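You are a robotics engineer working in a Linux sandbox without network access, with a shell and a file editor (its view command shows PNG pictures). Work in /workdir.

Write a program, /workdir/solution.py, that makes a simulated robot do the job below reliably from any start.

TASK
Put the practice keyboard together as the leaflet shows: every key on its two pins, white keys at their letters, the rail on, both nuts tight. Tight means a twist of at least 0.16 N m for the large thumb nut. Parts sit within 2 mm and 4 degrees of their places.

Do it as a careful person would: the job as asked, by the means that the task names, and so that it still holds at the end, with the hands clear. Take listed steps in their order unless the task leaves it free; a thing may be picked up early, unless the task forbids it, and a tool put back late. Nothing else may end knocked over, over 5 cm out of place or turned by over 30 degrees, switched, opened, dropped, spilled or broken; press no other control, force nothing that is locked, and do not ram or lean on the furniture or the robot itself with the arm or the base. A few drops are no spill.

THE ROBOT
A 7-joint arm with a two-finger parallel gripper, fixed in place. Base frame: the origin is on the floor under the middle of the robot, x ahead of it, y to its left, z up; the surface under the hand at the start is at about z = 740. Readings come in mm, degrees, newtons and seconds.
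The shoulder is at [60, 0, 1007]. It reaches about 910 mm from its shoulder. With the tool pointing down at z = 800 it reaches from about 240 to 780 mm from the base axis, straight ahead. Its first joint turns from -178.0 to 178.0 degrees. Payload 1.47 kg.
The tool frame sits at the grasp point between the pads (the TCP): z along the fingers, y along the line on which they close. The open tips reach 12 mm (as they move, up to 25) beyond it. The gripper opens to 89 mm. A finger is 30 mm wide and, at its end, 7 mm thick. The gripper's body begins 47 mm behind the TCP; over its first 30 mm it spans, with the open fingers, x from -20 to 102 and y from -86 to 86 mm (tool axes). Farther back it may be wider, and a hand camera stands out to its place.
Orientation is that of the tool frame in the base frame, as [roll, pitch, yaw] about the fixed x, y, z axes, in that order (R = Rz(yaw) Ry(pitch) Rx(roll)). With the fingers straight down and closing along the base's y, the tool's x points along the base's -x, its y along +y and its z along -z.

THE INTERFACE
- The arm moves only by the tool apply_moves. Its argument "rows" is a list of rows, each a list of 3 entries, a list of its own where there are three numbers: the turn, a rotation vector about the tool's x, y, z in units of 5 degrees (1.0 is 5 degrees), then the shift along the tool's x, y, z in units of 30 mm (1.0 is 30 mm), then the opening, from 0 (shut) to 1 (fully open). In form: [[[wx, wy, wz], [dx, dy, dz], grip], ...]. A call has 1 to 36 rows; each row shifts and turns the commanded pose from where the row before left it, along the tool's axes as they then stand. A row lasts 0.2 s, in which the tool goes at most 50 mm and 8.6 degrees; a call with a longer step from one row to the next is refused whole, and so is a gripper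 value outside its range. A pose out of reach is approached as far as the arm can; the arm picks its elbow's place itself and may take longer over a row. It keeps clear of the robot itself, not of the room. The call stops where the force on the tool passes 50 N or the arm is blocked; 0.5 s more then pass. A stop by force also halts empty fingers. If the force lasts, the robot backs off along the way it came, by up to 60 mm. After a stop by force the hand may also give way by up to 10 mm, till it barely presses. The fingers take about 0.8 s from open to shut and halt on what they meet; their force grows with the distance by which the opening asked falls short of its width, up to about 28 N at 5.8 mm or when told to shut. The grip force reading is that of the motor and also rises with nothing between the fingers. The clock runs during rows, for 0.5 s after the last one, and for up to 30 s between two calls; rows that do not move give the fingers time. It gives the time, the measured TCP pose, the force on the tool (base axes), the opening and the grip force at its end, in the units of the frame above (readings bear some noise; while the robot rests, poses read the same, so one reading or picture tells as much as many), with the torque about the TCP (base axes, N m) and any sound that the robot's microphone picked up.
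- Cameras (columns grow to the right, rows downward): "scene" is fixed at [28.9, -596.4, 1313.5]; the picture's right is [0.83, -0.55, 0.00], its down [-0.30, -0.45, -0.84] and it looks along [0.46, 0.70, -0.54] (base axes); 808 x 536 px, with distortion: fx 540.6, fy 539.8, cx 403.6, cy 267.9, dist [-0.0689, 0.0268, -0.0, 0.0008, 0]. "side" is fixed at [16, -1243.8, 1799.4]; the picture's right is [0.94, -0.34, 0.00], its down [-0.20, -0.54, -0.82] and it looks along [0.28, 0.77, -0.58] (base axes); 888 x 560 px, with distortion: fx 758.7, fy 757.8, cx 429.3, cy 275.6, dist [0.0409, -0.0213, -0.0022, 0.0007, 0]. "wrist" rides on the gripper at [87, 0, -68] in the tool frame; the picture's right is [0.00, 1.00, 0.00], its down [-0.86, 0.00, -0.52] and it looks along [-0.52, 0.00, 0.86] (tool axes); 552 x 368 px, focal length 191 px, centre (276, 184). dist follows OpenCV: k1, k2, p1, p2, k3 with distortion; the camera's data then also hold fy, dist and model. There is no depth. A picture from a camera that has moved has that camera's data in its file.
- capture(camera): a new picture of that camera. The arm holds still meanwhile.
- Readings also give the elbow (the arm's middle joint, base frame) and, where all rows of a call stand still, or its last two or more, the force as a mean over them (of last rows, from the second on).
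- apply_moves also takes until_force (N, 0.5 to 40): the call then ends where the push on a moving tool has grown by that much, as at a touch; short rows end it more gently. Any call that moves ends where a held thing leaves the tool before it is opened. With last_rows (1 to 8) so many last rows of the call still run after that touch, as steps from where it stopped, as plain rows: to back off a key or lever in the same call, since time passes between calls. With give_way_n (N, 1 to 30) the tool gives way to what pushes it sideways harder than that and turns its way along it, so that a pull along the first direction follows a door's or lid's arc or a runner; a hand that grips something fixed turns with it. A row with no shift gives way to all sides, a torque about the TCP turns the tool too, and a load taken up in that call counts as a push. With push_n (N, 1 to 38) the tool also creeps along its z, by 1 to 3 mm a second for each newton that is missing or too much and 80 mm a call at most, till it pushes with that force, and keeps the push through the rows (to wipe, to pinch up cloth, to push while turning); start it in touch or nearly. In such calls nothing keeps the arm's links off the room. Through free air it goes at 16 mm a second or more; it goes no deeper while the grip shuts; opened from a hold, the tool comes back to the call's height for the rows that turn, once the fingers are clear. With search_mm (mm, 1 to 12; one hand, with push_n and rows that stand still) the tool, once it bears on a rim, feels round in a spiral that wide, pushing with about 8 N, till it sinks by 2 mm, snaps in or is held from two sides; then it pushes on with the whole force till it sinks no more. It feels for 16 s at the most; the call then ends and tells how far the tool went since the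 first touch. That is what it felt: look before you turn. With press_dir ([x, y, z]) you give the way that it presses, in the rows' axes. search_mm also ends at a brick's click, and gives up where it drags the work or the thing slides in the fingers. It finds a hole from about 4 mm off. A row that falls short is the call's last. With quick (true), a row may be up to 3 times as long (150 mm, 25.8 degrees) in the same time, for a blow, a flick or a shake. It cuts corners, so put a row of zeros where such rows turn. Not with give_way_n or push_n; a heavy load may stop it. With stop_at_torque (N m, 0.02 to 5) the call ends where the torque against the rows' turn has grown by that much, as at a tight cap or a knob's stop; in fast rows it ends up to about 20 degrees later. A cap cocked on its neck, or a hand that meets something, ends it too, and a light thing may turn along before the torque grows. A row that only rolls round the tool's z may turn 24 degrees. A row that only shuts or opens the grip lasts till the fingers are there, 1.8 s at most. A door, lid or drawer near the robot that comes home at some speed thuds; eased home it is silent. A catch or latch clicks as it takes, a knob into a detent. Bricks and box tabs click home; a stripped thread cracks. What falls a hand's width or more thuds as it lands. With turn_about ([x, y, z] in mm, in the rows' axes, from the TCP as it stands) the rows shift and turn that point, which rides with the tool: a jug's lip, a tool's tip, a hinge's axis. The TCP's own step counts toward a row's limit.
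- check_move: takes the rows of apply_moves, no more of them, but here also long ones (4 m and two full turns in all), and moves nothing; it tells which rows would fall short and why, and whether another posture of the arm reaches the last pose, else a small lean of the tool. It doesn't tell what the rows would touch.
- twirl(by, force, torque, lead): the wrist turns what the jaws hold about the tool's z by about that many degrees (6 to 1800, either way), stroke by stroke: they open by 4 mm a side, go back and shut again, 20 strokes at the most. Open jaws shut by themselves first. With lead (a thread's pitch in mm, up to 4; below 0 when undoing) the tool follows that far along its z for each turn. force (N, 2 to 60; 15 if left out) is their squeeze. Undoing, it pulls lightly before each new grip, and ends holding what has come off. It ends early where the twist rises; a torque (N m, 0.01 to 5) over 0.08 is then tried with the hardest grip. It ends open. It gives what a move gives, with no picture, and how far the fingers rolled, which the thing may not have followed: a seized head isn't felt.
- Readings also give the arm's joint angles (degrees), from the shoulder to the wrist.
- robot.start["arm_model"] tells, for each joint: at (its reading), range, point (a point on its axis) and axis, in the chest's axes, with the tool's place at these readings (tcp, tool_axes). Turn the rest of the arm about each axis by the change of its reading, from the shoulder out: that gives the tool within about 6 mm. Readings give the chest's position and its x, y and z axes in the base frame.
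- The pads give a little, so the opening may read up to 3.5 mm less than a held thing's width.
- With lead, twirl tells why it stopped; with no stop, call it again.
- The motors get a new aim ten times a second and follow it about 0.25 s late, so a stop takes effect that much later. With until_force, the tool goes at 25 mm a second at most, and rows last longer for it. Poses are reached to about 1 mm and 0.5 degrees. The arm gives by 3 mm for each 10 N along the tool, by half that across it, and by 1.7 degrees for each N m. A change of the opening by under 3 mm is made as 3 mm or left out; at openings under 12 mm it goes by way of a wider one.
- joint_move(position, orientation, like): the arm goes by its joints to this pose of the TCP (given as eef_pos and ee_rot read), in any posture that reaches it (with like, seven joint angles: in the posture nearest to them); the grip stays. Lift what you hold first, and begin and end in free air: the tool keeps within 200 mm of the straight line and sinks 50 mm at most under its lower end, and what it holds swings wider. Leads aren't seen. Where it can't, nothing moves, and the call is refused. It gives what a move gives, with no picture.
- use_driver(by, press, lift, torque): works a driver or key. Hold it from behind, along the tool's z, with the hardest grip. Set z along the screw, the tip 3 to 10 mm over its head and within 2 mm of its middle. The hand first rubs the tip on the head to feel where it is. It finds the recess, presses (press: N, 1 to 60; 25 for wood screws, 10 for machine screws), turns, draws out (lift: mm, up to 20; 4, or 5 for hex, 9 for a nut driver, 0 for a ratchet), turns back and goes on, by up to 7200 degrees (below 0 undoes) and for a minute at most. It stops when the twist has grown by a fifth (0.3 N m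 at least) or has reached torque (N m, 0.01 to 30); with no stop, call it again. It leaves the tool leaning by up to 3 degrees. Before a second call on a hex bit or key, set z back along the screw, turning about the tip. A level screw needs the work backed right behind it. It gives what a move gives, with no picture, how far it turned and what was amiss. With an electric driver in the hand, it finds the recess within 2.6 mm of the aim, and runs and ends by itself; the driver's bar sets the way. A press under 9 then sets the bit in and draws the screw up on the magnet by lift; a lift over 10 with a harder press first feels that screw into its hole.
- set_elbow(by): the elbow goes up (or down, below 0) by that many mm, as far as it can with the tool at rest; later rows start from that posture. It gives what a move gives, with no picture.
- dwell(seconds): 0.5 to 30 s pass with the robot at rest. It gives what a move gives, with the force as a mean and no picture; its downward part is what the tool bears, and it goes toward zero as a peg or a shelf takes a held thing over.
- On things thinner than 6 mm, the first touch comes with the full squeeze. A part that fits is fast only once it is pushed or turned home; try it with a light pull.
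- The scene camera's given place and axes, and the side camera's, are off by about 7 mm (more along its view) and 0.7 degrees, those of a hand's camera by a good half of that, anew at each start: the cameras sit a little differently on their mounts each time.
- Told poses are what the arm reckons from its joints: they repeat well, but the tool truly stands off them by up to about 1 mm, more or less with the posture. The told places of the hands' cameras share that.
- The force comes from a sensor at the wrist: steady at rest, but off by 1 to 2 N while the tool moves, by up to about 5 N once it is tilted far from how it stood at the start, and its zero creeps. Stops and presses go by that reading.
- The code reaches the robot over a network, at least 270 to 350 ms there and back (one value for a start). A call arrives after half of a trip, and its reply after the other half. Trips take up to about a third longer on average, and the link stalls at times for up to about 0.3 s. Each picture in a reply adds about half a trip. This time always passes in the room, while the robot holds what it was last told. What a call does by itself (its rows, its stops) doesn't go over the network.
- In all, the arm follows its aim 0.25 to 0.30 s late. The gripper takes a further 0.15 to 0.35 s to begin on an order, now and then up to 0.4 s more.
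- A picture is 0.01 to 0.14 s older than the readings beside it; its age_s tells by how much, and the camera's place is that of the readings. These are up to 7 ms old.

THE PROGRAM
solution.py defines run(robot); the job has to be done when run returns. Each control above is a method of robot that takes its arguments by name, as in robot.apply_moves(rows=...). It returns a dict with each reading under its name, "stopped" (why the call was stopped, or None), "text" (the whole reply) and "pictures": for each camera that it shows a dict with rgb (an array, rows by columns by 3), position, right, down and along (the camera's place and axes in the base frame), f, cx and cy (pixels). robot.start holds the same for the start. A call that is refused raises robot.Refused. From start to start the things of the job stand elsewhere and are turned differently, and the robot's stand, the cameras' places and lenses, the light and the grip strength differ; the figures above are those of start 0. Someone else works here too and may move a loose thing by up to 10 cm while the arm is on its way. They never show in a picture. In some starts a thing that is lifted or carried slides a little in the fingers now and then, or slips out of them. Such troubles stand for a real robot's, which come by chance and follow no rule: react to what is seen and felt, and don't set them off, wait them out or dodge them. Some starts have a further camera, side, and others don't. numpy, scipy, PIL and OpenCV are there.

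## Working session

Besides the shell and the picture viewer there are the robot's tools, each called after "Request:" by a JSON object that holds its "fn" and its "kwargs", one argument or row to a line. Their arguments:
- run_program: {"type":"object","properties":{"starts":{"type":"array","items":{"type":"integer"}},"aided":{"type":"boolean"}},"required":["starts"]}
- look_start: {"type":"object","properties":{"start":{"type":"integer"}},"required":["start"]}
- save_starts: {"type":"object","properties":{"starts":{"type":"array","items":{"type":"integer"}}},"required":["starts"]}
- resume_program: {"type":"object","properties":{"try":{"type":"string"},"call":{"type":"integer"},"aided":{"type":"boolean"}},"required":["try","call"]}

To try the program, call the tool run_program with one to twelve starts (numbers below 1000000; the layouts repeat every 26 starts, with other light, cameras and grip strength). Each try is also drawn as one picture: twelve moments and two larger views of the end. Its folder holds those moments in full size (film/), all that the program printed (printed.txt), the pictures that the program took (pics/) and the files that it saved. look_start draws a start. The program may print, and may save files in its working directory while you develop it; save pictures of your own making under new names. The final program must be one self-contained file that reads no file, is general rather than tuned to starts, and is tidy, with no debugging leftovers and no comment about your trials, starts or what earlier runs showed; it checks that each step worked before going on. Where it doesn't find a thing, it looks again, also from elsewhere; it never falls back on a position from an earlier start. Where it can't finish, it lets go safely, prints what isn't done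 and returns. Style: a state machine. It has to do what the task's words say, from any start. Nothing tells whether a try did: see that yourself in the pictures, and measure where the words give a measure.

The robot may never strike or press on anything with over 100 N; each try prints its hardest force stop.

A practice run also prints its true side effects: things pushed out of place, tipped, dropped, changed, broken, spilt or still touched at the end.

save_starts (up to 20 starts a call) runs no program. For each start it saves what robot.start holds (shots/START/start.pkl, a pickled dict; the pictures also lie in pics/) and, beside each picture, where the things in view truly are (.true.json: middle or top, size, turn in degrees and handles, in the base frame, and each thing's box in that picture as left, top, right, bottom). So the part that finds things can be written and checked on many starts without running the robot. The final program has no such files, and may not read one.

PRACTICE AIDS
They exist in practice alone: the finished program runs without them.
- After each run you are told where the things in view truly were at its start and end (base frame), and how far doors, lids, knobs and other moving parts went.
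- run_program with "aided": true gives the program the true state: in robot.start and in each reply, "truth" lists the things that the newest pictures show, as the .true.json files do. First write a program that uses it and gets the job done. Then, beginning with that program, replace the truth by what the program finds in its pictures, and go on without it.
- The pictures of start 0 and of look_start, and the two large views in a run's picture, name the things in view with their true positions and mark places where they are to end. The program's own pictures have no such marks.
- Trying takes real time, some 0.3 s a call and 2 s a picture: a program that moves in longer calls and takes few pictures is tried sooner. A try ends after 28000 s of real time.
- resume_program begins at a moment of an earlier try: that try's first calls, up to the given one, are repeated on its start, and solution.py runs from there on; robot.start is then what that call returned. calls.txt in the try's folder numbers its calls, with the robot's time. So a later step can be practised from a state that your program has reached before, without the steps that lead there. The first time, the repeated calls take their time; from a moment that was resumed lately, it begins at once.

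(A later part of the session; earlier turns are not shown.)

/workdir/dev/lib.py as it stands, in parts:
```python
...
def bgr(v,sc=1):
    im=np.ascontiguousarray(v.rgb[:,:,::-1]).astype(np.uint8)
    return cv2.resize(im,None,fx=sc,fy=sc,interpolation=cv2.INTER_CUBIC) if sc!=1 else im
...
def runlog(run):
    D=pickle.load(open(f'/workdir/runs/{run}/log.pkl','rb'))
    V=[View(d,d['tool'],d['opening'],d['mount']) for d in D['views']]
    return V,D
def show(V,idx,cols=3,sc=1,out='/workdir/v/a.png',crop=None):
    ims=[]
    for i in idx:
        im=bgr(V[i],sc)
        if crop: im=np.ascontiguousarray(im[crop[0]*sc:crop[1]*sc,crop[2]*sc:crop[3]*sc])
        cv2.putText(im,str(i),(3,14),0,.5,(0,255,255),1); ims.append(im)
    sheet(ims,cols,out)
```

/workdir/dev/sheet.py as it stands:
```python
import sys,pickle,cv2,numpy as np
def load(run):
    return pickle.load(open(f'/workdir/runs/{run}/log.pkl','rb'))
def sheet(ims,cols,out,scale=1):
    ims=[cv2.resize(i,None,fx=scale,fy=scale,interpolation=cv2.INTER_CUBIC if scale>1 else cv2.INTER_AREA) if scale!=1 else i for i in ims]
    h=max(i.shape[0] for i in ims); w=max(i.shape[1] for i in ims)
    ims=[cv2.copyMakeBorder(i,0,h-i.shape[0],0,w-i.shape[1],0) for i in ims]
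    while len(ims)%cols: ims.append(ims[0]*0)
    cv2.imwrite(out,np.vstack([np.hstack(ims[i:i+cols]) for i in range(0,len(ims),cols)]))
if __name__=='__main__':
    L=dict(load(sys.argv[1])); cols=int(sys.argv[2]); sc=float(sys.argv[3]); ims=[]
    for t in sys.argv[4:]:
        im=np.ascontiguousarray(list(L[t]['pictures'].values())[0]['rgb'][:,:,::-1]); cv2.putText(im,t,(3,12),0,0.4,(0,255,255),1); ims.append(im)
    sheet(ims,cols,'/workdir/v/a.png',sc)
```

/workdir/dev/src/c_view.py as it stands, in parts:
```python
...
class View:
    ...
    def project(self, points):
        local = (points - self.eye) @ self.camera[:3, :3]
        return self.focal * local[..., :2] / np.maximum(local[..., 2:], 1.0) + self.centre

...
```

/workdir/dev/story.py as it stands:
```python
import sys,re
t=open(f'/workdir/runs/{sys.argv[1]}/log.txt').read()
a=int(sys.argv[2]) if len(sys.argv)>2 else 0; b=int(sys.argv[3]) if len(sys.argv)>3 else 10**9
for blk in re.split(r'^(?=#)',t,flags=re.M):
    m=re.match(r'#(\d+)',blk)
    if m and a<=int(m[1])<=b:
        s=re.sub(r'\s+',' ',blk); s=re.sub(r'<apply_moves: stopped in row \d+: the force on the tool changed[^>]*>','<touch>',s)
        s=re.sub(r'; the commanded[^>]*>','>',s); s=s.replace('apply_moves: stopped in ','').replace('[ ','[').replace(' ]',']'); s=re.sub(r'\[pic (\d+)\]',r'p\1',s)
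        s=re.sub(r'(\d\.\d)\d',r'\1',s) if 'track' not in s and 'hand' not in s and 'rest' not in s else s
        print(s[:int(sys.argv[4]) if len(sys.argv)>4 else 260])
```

```bash
cd /workdir/dev && python story.py 017_start1 238 450 200 | head -70
```

```text
#240 497s PICK D down True [0.09 0.07 -0.3 0. -0.3 0.1] 19.1 p61 track [-0.41 0.41 -0.03] 0.86 0.76 133 grip 12.5 27.7 [0.1 0.3 0.1] 
#245 504s CARRY D brought True 12.5 [0.3 0. -0.6] [11.3 46.9 69.1] 
#246 510s ALIGN D p62 hand [0.02 0.02 -0.07 0.07 0.34 0.04] 0.94 0.97 136 frame [-0.33 0.11 0.07 0.09 -0.01 0.04] 0.8 0.85 532 
#247 510s PUT_ON D over [0.4 -0.4 27.7 -0.0 0.1 -0.0] insert [0.3 0.0 -0.0 -0.0 0.1 -0.0] [0. 0. -0.6] [-0.0, 0.0, 0.0] 12.1 
#250 517s CHECK D p63 frame [0.3 0.31 0.45 0.11 0.05 -0.06] 0.86 0.75 667 rest [-0.18 -0.1 0.43 -0.15 0.16 0.07] [-0.28 -0.04 0.72] 0.99 0.97 149 
#253 520s CHOOSE E 
#253 520s SURVEY E p64 p65 p66 p67 p68 leaflet [289. 53. 1.] F[89, -368, -3]3.3 G[64, 152, -1]3.3 rail[243, 180, 90]3.3 nut[277, -312, 42]3.3 nut[183, -208, 42]3.3 B[19, 239, -4]3.3 A[12, -208, -6]3.3
#269 563s CHOOSE E grasp True [-2. 0. -44.4 0. 0. 0.] [9.9 311.9 2.0] 
#269 563s APPROACH E p69 track [0.19 -0.55 0.04] 0.99 0.97 153 
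#272 574s PICK E down True [-0.38 -0.1 -0.3 -0.2 0.1 -0.19] 19.1 p70 track [0.2 0.05 -0.02] 0.92 0.89 142 grip 12.5 28.4 [0.3 0.1 0.2] 
#277 582s CARRY E brought True 12.1 [0.3 0. -0.5] [11.3 18.3 68.6] 
#278 587s ALIGN E p71 hand [0.07 -0.06 0.07 0.13 0.18 -0.11] 0.96 0.95 134 frame [0.26 -0.33 0.48 0.15 -0.03 0.02] 0.86 0.87 660 
#279 587s PUT_ON E over [0.5 0.4 23.2 0.0 0.0 -0.0] insert [0.0 0.2 -0.6 0.0 0.0 -0.0] [0.5 0.1 -0.3] [-0.0, 0.0, 0.0] 12.1 
#282 593s CHECK E p72 frame [-0.13 0.32 0.52 0.17 0.07 -0.01] 0.92 0.85 771 rest [0.03 -0.19 0.61 -0.09 0.09 0.02] [-0.12 -0.18 0.77] 1.0 1.0 152 
#285 596s CHOOSE F grasp True [-2. 0. -44.4 0. 0. 0.] [89.2 -368. -3.0] 
#285 596s APPROACH F p73 track [-0.04 -0.46 -0.15] 1.0 1.0 154 
#289 604s PICK F down True [-0.19 -0.23 0.2 -0. -0. -0.06] 19.1 p74 track [-0.36 -0.06 -0.] 0.95 0.92 147 grip 12.1 28.2 [0.5 0.2 0.2] 
#294 611s CARRY F <row 5: the held thing left the tool> <sound> ['heard: thud'] brought False 0.0 [0.2 0.3 0.1] [88.9 -368.4 89.7] 
#296 614s LOOK_AROUND F p75 G[64, 152, -1]3.3 rail[243, 179, 90]3.3 nut[276, -312, 42]3.3 nut[183, -208, 42]3.3 B[18, 239, -4]3.3 A[12, -208, -6]3.3 F[86, -368, -4]3.3 
#300 619s CHOOSE F grasp True [-2. 0. -44.4 0. 0. 0.] [85.5 -367.7 -4.2] 
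#300 619s APPROACH F p76 track [-0.13 0.22 0.03] 1.0 1.0 154 
#303 626s PICK F down True [0.06 0.09 -0.3 0.1 0.1 0.08] 19.5 p77 track [0. -0.31 -0.] 0.95 0.92 147 grip 12.1 27.8 [0.5 0.2 0.4] 
#308 634s CARRY F brought True 12.1 [0.5 0. -0.3] [10.8 5.3 68.4] 
#309 639s ALIGN F p78 hand [-0.05 -0.1 0.03 -0.01 0.18 0.01] 0.9 1.0 123 frame [-0.41 -0.06 0.1 0.19 0.03 -0.02] 0.86 0.94 697 
#310 639s PUT_ON F over [0.7 0.0 23.1 0. 0.2 -0.0] insert [0.5 -0.1 0.1 0. 0.1 -0.0] [1.1 -0.6 -0.5] [-0.0, 0.0, 0.0] 12.1 
#313 646s CHECK F p79 frame [0.4 0.11 0.31 0.21 0.06 0.02] 0.94 0.89 874 rest [0.18 -0.01 0.62 -0.04 0.11 -0.02] [0.15 -0.11 0.82] 1.0 1.0 152 
#316 649s CHOOSE G grasp True [-2. 0. -44.4 0. 0. 0.] [64.3 152.2 -1.2] 
#316 649s APPROACH G p80 track [0.12 -0.68 -0.07] 1.0 1.0 154 
#320 655s PICK G down True [0.13 -0.31 0.3 0. 0.1 -0.07] 19.1 p81 track [0.43 -0.07 -0.02] 0.93 0.89 143 grip 12.1 28.1 [0.7 -0.1 0.7] 
#325 662s CARRY G brought True 12.1 [0.7 0.1 -0.4] [10.6 -22.4 68.7] 
#326 666s ALIGN G p82 hand [-0.06 -0.1 0.02 0.02 0.29 -0.01] 0.94 1.0 130 frame [-0.41 -0.1 0.52 0.15 0.07 -0.04] 0.9 0.93 823 
#327 666s PUT_ON G over [0.4 -0.2 27.5 0.1 0.0 -0.0] insert [0.0 -0.1 0.5 0.1 -0.1 -0.0] [2.7 -0.8 -0.5] [-0.0, 0.0, 0.0] 12.1 
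#330 672s CHECK G p83 frame [0.16 0.09 0.37 0.13 0.08 0.02] 0.92 0.89 924 rest [0.1 -0.15 0.69 -0.13 0.32 -0.1] [0.09 -0.06 1.25] 1.0 1.0 151 
#333 676s CHOOSE A grasp True [-2. 0. -44.4 0. 0. 0.] [12.5 -208.4 -6.1] 
#333 676s APPROACH A p84 track [-0.03 0.03 -0.07] 0.99 0.95 152 
#337 682s PICK A down True [0.34 0.02 -0.1 0.1 -0. -0.12] 19.1 p85 track [0.17 0. -0.01] 0.94 0.79 145 grip 12.5 27.9 [0.6 0. 0.2] 
#342 689s CARRY A brought True 12.1 [0.8 -0.1 -0.5] [11.1 -48.5 68.8] 
#343 693s ALIGN A p86 hand [-0.16 -0.08 0.16 0.05 0.33 -0.06] 0.96 0.97 134 frame [-0.3 -0.32 0.49 0.13 0.19 0.05] 0.88 0.92 915 
#344 693s PUT_ON A over [0.2 0.1 27.8 -0.1 -0.0 -0.1] insert [0.1 -0.1 0.3 -0.0 -0.1 -0.0] [3. -0.8 -0.1] [-0.0, 0.0, 0.0] 12.1 
#347 699s CHECK A p87 frame [0.35 0.3 0.58 0.1 0.12 -0.06] 0.91 0.91 1003 rest [0.15 -0.17 0.28 -0.18 0.3 -0.03] [0.03 -0.2 0.8] 0.99 1.0 148 
#350 702s CHOOSE B grasp True [-2. 0. -44.4 0. 0. 0.] [18.6 239.1 -3.6] 
#350 702s APPROACH B p88 track [-0.37 -0.06 -0.01] 1.0 1.0 154 
#354 709s PICK B down True [0.13 0.18 0.2 -0. 0.1 0.18] 19.1 p89 track [0.44 -0.1 -0.] 0.92 0.87 142 grip 12.5 27.9 [0.6 -0.2 0.4] 
#359 716s CARRY B brought True 12.1 [0.5 0. -0.3] [11.4 -75.6 68.7] 
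#360 721s ALIGN B p90 hand [-0.01 -0.08 0.25 0.07 0.34 0.02] 0.98 1.0 133 frame [0.02 0.19 0.5 0.14 0.12 0.] 0.91 0.94 1082 
#361 721s PUT_ON B over [0.3 -0.0 27.5 0.1 0.1 -0.1] insert [-0.1 0.0 0.4 0.1 0.1 -0.0] [0.7 -0.5 -0.2] [-0.0, 0.0, 0.0] 12.1 
#364 728s CHECK B p91 frame [-0.27 -0.01 0.58 0.08 0.13 0.01] 0.91 0.94 1117 rest [-0.09 -0.01 0.38 -0.02 0.32 -0.04] [-0.03 0.1 0.94] 0.99 1.0 150 
#367 731s CHOOSE rail grasp False [-12.4 -5.2 -35.6 -11.7 29.8 3.1] [243.6 179.3 89.6] 
#367 731s APPROACH rail p92 track [-1.04 -0.96 -0.02] 1.0 1.0 79 
#371 739s PICK rail down True [-0.58 0.41 -0.07 -0.02 -0.1 0.01] 22.2 p93 track [-0.5 -0.3 0.07] 0.96 1.0 53 grip 15.6 27.6 [0.7 0. 3.] 
#376 746s SET_DOWN rail <row 5: the held thing left the tool> brought False 0.0 [0.4 0.1 0.3] [244.4 177.5 89.2] 
#378 749s LOOK_AROUND rail p94 nut[277, -312, 42]3.3 nut[183, -208, 42]3.3 rail[256, 167, 81]2.6 
#382 756s CHOOSE rail grasp False [-12.4 -5.2 -35.6 -11.7 29.8 3.1] [255.6 166.6 81.1] 
#382 756s APPROACH rail p95 track [0.1 -0.67 -0.] 0.54 0.38 43 
#385 764s LOOK_AROUND rail p96 nut[277, -312, 42]3.3 nut[183, -208, 42]3.3 
#389 771s CHOOSE rail 
#389 771s SURVEY rail p97 p98 p99 p100 p101 leaflet [289. 52. 1.] nut[277, -312, 42]3.3 nut[183, -208, 42]3.3 rail[256, 167, 81]3.1 
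#404 813s CHOOSE rail grasp False [-12.4 -5.2 -35.6 -11.7 29.8 3.1] [255.9 167. 81.1] 
#404 813s APPROACH rail p102 track [-1.17 -0.45 0.01] 0.57 0.46 45 
#407 824s LOOK_AROUND rail p103 nut[277, -312, 42]3.3 nut[183, -208, 42]3.3 
#411 831s CHOOSE rail 
#411 831s SURVEY rail p104 p105 p106 p107 p108 leaflet [289. 52. 1.] nut[277, -312, 42]3.3 nut[183, -208, 42]3.3 rail[256, 168, 81]2.9 black[145, -754, 177]2.8 black[329, -763, 177]2.4 
#427 881s CHOOSE rail grasp False [-12.4 -5.2 -35.6 -11.7 29.8 3.1] [256.1 168.2 80.9] 
#427 881s APPROACH rail p109 track [-2.44 -0.31 0.16] 0.62 0.5 49 
#430 892s LOOK_AROUND rail p110 nut[277, -312, 42]3.3 nut[183, -208, 42]3.3 black[145, -754, 177]2.8 black[329, -763, 177]2.4 
#434 900s CHOOSE rail 
#434 900s SURVEY rail p111 p112 p113 p114 p115 leaflet [289. 52. 1.] nut[277, -312, 42]3.3 nut[183, -208, 42]3.3 black[329, -763, 177]2.4 
#449 935s CHOOSE rail 
#449 935s SURVEY rail 
#449 935s RETREAT rail 
```

```bash
cd /workdir/dev && python story.py 017_start3 120 150 330; echo; python story.py 017_start2 180 222 230 | cut -c1-230; python - <<'E'
from lib import *
for s,pat in ((1,'rail'),(2,'white g'),(3,'white d'),(4,'rail'),(5,'nut'),(12,'nut'),(11,'nut')):
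    V,D=runlog(f'017_start{s}'); last=None
    print('==',s)
    for i,d in enumerate(D['views']):
        cur=[(t['centre'],t['yaw'],t['tilt'],t['foot_top_z']) for t in d['truth'] or [] if pat in t['name'] and t['centre'][2]<775]
        for c in cur:
            if last is None: last=[]
            if c not in last: last.append(c); print(i,c)
E
```

```text
#121 242s CARRY C brought True 12.0 [0.2 0.1 -0.6] [11.5 75.1 69.4] 
#122 247s ALIGN C p33 hand [-0.14 0.21 -0.13 0. 0.39 -0.15] 0.96 1.0 129 frame [-0.58 -0.31 0.11 -0.1 -0.22 0.03] 0.84 0.77 523 
#123 247s PUT_ON C over [0.4 -0.2 26.8 -0.0 -0.1 0.0] insert [0.2 -0.3 -0.2 -0.0 -0.1 0.0] [0.4 0.4 -0.6] [-0.0, 0.0, 0.0] 12.0 
#126 254s CHECK C p34 frame [0.04 0.17 0.43 -0.03 -0.14 -0.06] 0.88 0.76 567 rest [-0.4 -0.1 0.06 -0.03 0.43 0.05] [-0.13 -0.42 0.81] 1.0 1.0 152 
#129 257s CHOOSE D grasp False [-34.4 0. -30.6 0. 10. 0.] [147.7 453.5 -3.8] 
#129 257s APPROACH D p35 track [-1.3 -1.71 0.17] 1.0 1.0 154 
#133 265s PICK D down True [0.21 -0.34 -0.45 -0.11 -0.2 0.05] 19.2 p36 track [-0.06 0.21 -0.07] 1.0 1.0 110 grip 12.0 28.1 [0.1 0.2 0.1] 
#138 274s SET_DOWN D brought False 12.0 [0.4 -1.5 7.3] [20.6 321.1 19.7] <touch> set [0.1 0.9 19.7 0.1 -0.2 0.1] [0.2 0.7 1.] 
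#141 282s CHOOSE D grasp True [-2. 0. -44.4 0. 0. 0.] [20. 320. 0.] 
#141 282s APPROACH D p37 track [0.48 2.97 -1.38] 0.6 0.24 93 
#145 287s LOOK_AROUND D p38 B[2, 252, -7]3.3 F[-19, -364, -2]3.3 nut[160, -198, -48]3.3 nut[208, -321, -48]3.3 G[-4, 153, -7]3.3 A[-2, -197, -2]3.3 black[47, 302, -6]3.1 
#149 293s CHOOSE D 
#149 293s SURVEY D p39 p40 p41 p42 p43 leaflet [275. -75. 4.] B[2, 252, -7]3.3 F[-19, -364, -2]3.3 nut[160, -198, -48]3.3 nut[208, -321, -48]3.3 G[-4, 153, -7]3.3 A[-2, -197, -2]3.3 

#180 355s PICK F down True [-0.16 0.04 -0.3 0.1 0. 0.12] 19.6 p46 track [-0.14 -0.33 0.04] 0.87 0.68 134 grip 12.4 22.3 [0.2 0.2 0.2] 
#185 363s CARRY F brought True 12.0 [0. 0.4 -0.8] [11.3 4.4 68.5] 
#186 369s ALIGN F p47 hand [0.01 -0.19 0.66 0.05 0.13 0.03] 0.8 0.97 111 frame [-0.33 0.04 0.73 -0. -0.14 0.] 0.83 0.9 675 
#187 369s PUT_ON F over [0.9 0.6 23.0 0.0 -0.0 -0.1] insert [0.3 -0.0 0.1 -0.0 -0.0 -0.1] [0.4 0.8 -0.7] [0.0, 0.0, 0.0] 12.0 
#190 375s CHECK F p48 frame [-0.07 0.01 0.79 0.07 -0.12 -0.06] 0.88 0.87 807 rest [0.36 -0.16 0.81 -0.23 0.26 0.18] [0.59 -0.12 1.27] 0.99 1.0 150 
#193 379s CHOOSE G grasp True [-2. 0. -44.4 0. 0. 0.] [-55.6 174.4 0.6] 
#193 379s APPROACH G p49 track [0.07 0.14 -0.05] 1.0 1.0 154 
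#197 385s PICK G down True [-0.23 0.16 -0.3 -0.1 -0.1 -0.03] 19.6 p50 track [0.26 -0.25 0.03] 0.82 0.5 126 grip 12.0 22.6 [0.1 0.3 -0.1] 
#202 392s CARRY G <row 4: the held thing left the tool> brought False 0.0 [0. 0.5 0.1] [-54.7 174.6 85.5] 
#204 396s LOOK_AROUND G p51 nut[197, -156, -42]3.3 nut[178, -276, -42]3.3 A[-30, -194, 1]3.3 B[-48, 248, 5]3.3 G[-57, 175, 1]3.3 rail[151, 290, 102]3.1 
#208 401s CHOOSE G grasp True [-2. 0. -44.4 0. 0. 0.] [-56.9 174.5 1.1] 
#208 401s APPROACH G p52 track [0.16 -0.39 0.] 1.0 1.0 154 
#211 407s PICK G down True [-0.31 -0.07 0.3 0.2 0.1 -0.03] 19.2 p53 track [0.15 -0.03 -0.] 0.95 1.0 147 grip 12.0 23.1 [0.2 0.3 0.] 
#216 415s CARRY G <row 6: the held thing left the tool> <sound> ['heard: thud'] brought False 0.0 [-0.1 0.2 0.] [-55.5 171.9 90.3] 
#218 419s LOOK_AROUND G p54 nut[197, -156, -42]3.3 nut[178, -276, -42]3.3 A[-30, -194, 1]3.3 B[-48, 248, 5]3.3 rail[151, 290, 102]3.1 
#222 424s CHOOSE G 
#222 424s SURVEY G p55 p56 p57 p58 p59 leaflet [241. 14. 1.] nut[197, -156, -42]3.3 nut[178, -276, -42]3.3 A[-30, -194, 1]3.3 B[-48, 248, 5]3.3 rail[152, 291, 102]3.1 
== 1
0 ([610.0, -317.0, 747.0], 47.0, 0, [740.0, 754.0])
94 ([611.0, -333.0, 747.0], 39.0, 90, [740.0, 755.0])
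== 2
0 ([196.0, 533.0, 753.0], -47.0, 0, [740.0, 767.0])
51 ([195.0, 532.0, 753.0], -47.0, 0, [740.0, 767.0])
54 ([210.0, 510.0, 749.0], -134.0, 90, [733.0, 764.0])
== 3
0 ([72.0, 747.0, 753.0], -45.0, 0, [740.0, 767.0])
37 ([85.0, 567.0, 766.0], -43.0, 5, [740.0, 793.0])
== 4
0 ([220.0, 702.0, 747.0], -45.0, 0, [740.0, 754.0])
69 ([221.0, 565.0, 747.0], -139.0, 0, [740.0, 754.0])
71 ([189.0, 602.0, 747.0], -140.0, 90, [740.0, 755.0])
== 5
0 ([740.0, 335.0, 746.0], -38.0, 0, [740.0, 752.0])
0 ([767.0, 370.0, 746.0], 125.0, 0, [740.0, 752.0])
69 ([604.0, 242.0, 746.0], 12.0, 0, [740.0, 752.0])
82 ([771.0, 373.0, 746.0], 117.0, 0, [740.0, 752.0])
== 12
0 ([595.0, 415.0, 746.0], -100.0, 0, [740.0, 752.0])
0 ([693.0, 279.0, 746.0], -54.0, 0, [740.0, 752.0])
84 ([670.0, 305.0, 746.0], 130.0, 180, [740.0, 752.0])
== 11
0 ([655.0, 311.0, 746.0], -56.0, 0, [740.0, 752.0])
0 ([724.0, 264.0, 746.0], -22.0, 0, [740.0, 752.0])
73 ([549.0, 265.0, 746.0], 22.0, 0, [740.0, 752.0])
```

```bash
cd /workdir/dev && python - <<'E'
from lib import *
ims=[]
for s,i in ((1,92),(1,95),(2,54),(3,37),(4,71),(12,84)):
    V,D=runlog(f'017_start{s}'); im=bgr(V[i]); cv2.putText(im,f'{s}:{i}',(3,14),0,.5,(0,255,255),1); ims.append(im)
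sheet(ims,3,'/workdir/v/a.png')
E
python story.py 017_start5 318 392 210 | head -24; echo; python story.py 017_start12 335 380 210 | head -14; echo; python story.py 017_start11 290 345 330 | tail -14
```

```text
#320 772s CHOOSE nut grasp True [-0. 0. -28.4 0. 0. -90.] [-24.9 164.7 -49.7] 
#320 772s APPROACH nut p78 track [0. 0. 0.] 0.0 0.0 0 
#323 781s LOOK_AROUND nut p79 nut[224, -223, -50]3.3 
#327 787s CHOOSE nut grasp False [-5.2 12.4 -36.6 32.8 -14.3 90.5] [223.6 -222.9 -49.7] 
#327 787s APPROACH nut p80 track [0.01 1.04 -0.] 1.0 1.0 37 
#330 799s PICK nut down True [-0.11 0.13 0.39 0. 0.1 -0.02] 31.6 p81 track [-0.03 0.24 0.] 1.0 1.0 37 grip 0.0 22.0 [-0.2 -0.3 2.4] 
#336 808s LOOK_AROUND nut p82 nut[225, -222, -50]3.3 nut[-35, 174, -50]2.7 
#340 819s CHOOSE nut grasp True [-0. 0. -28.4 0. 0. -60.] [-34.8 174.2 -49.7] 
#340 819s APPROACH nut p83 track [0. 0. 0.] 0.0 0.0 0 
#343 828s LOOK_AROUND nut p84 nut[214, -126, -50]2.3 
#347 833s CHOOSE nut 
#347 833s SURVEY nut p85 p86 p87 p88 p89 leaflet [201. 40. -8.] nut[229, -224, -50]3.3 nut[-21, 151, -50]3.0 nut[-20, 187, -50]2.7 nut[441, 195, -50]2.4 
#362 884s CHOOSE nut grasp True [-0. 0. -28.4 0. 0. -60.] [-19.5 187.3 -49.7] 
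#362 884s APPROACH nut p90 track [0. 0. 0.] 0.0 0.0 0 
#365 895s LOOK_AROUND nut p91 nut[441, 195, -50]2.4 nut[210, -142, -50]2.3 
#369 900s CHOOSE nut 
#369 900s SURVEY nut p92 p93 p94 p95 p96 leaflet [201. 40. -8.] nut[229, -224, -50]3.3 nut[-31, 179, -50]2.5 nut[441, 195, -50]2.4 rail[-108, -645, -5]2.3 
#384 937s CHOOSE nut grasp True [-0. 0. -28.4 0. 0. -60.] [-31.2 179.1 -49.7] 
#384 937s APPROACH nut p97 track [0. 0. 0.] 0.0 0.0 0 
#387 946s LOOK_AROUND nut p98 nut[441, 195, -50]2.4 rail[-108, -645, -5]2.3 
#391 952s CHOOSE nut 
#391 952s SURVEY nut 
#391 952s RETREAT nut 

#337 626s TIGHTEN nut twirl 1040.0 7 [0.6 -0.7 33.2] 37.9 twirl 900.0 6 [0.7 -0.1 30.3] 37.7 <twirl: the twist at the wrist rose to the torque asked for> twirl 248.0 4 [0.6 -0.2 30.4] 35.5 
#341 786s CHECK nut p81 frame [0.04 -0.02 1.09 0.11 0.03 0.01] 0.89 0.85 1081 rest [-0.23 -0.32 0.08 0.2 -0.03 -0.] [0.04 -0.39 0.08] 1.0 1.0 39 
#344 789s CHOOSE nut grasp True [-0. 0. -28.4 0. 0. -30.] [188.9 -262.3 -41.8] 
#344 789s APPROACH nut p82 track [0.06 0.25 0.] 1.0 1.0 37 
#347 795s PICK nut down True [0.33 -0.02 -0. -0.1 0.1 0.] 31.7 p83 track [-0.41 0.07 0.] 1.0 1.0 37 grip 24.7 25.8 [-0.8 0.7 -0.5] 
#352 803s CARRY nut <row 5: the held thing left the tool> brought False 0.0 [-0.8 0.6 -0.7] [188.5 -261.5 89.2] 
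#354 806s LOOK_AROUND nut p84 nut[190, -228, -42]3.2 
#358 812s CHOOSE nut grasp True [-0. 0. -28.4 0. 0. -30.] [189.7 -227.9 -41.8] 
#358 812s APPROACH nut p85 track [0.54 0.62 0.] 0.73 0.65 27 
#361 818s LOOK_AROUND nut p86 
#365 824s CHOOSE nut 
#365 824s SURVEY nut p87 p88 p89 p90 p91 leaflet [295. -100. 6.] nut[190, -228, -42]3.2 
#380 866s CHOOSE nut grasp True [-0. 0. -28.4 0. 0. -30.] [189.5 -227.9 -41.8] 
#380 866s APPROACH nut p92 track [0.52 0.81 -0.] 0.84 0.75 32 

#313 761s CARRY nut brought True 24.8 [0.4 -0.3 -1.4] [-11.3 -96.0 87.7] 
#314 764s ALIGN nut p75 hand [-0.79 -0.28 -0.55 0.01 0.25 0.] 1.0 1.0 32 frame [0.55 0.13 1.15 -0.23 0.17 0.08] 0.9 0.84 1120 
#315 764s PUT_ON nut over [0.0 0.3 12.2 0.1 0.0 -0.0] <touch> insert [0.3 -0.1 4.5 0.1 0.1 -0.0] [0. -0.4 -0.5] [-0.0, 0.0, 0.0] 24.8 search [-0.3 0.5 -2.1 -0.1 0.2 -64.1] [-3.4 -3. 3.8] [0.0, 0.1, 0.0] 23.2 
#319 773s CARRY nut <row 4: the held thing left the tool> brought False 0.0 [0.6 -0.1 -0.8] [-11.4 -95.7 98.1] 
#321 776s LOOK_AROUND nut p76 nut[-20, 142, -43]2.9 
#325 782s CHOOSE nut grasp True [-0. 0. -28.4 -0. 0. -105.] [-19.7 141.8 -43.1] 
#325 782s APPROACH nut p77 track [-0.92 4.63 -0.] 0.03 0.0 1 
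#328 790s LOOK_AROUND nut p78 nut[-22, -160, -43]2.8 
#332 798s CHOOSE nut grasp True [-0. 0. -28.4 0. 0. -15.] [-21.9 -159.5 -43.1] 
#332 798s APPROACH nut p79 track [0. 0. 0.] 0.0 0.0 0 
#335 806s LOOK_AROUND nut p80 nut[-19, 157, -43]2.9 
#339 812s CHOOSE nut grasp True [-0. 0. -28.4 0. 0. -90.] [-19.4 157.0 -43.1] 
#339 812s APPROACH nut p81 track [0. 0. 0.] 0.0 0.0 0 
#342 820s LOOK_AROUND nut p82 
```

View /workdir/v/a.png

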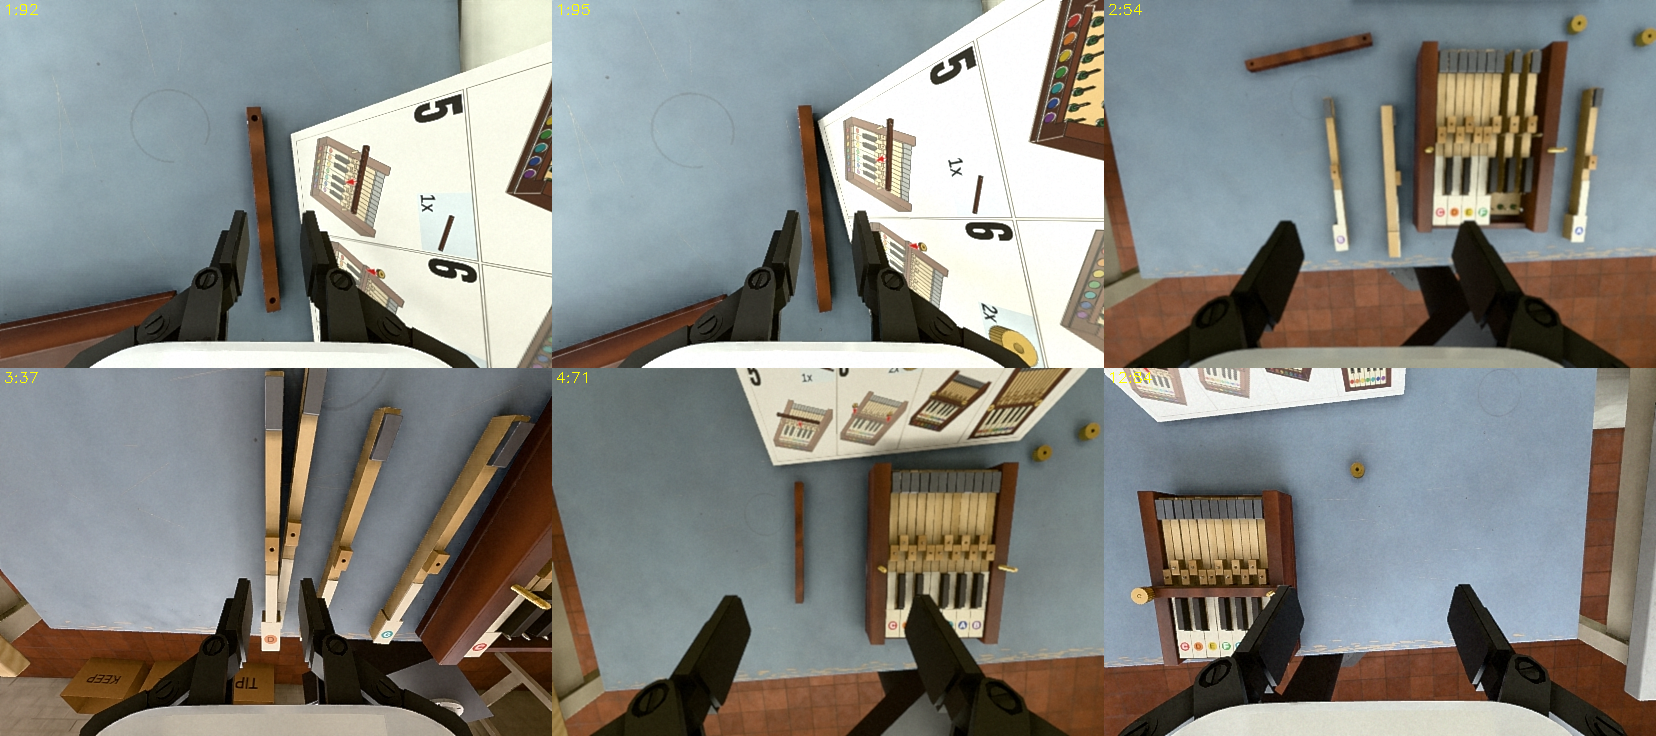

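```bash
cd /workdir/dev && python - <<'E'
from lib import *
def crop(v,p,r,size=300):
    u=v.project(np.array(p,float)); M=np.array([[size/2/r,0,size/2-u[0]*size/2/r],[0,size/2/r,size/2-u[1]*size/2/r]])
    return cv2.warpAffine(bgr(v),M,(size,size),flags=cv2.INTER_CUBIC)
ims=[]
V,D=runlog('017_start12'); print(len(V))
ims+= [crop(V[83],(693,279,752),35),crop(V[85],(670,305,752),25),crop(V[93],(670,305,752),35)]
V,D=runlog('017_start1')
ims+= [crop(V[i],(611,-333,750),60) for i in (94,97,99)]
V,D=runlog('017_start4')
ims+= [crop(V[i],(189,602,750),60) for i in (73,74,75,76)]
V,D=runlog('017_start2')
ims+= [crop(V[i],(210,510,750),80) for i in (55,57)]
sheet(ims,6,'/workdir/v/a.png')
E
python story.py 017_start12 380 400 250 | head -8
```

```text
117
#380 866s CHOOSE nut grasp True [-0. 0. -28.4 0. 0. -30.] [189.5 -227.9 -41.8] 
#380 866s APPROACH nut p92 track [0.52 0.81 -0.] 0.84 0.75 32 
#383 874s PICK nut down True [0.13 0.03 -0. 0. -0. 0.1] 31.9 p93 track [1.64 0.6 -0.] 0.59 0.6 22 
#387 879s LOOK_AROUND nut p94 nut[190, -228, -42]3.2 
#391 886s CHOOSE nut grasp True [-0. 0. -28.4 0. 0. -30.] [190.4 -227.7 -41.8] 
#391 886s APPROACH nut p95 track [0.24 0. 0.] 0.78 0.65 29 
#394 892s LOOK_AROUND nut p96 
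#398 898s CHOOSE nut 
```

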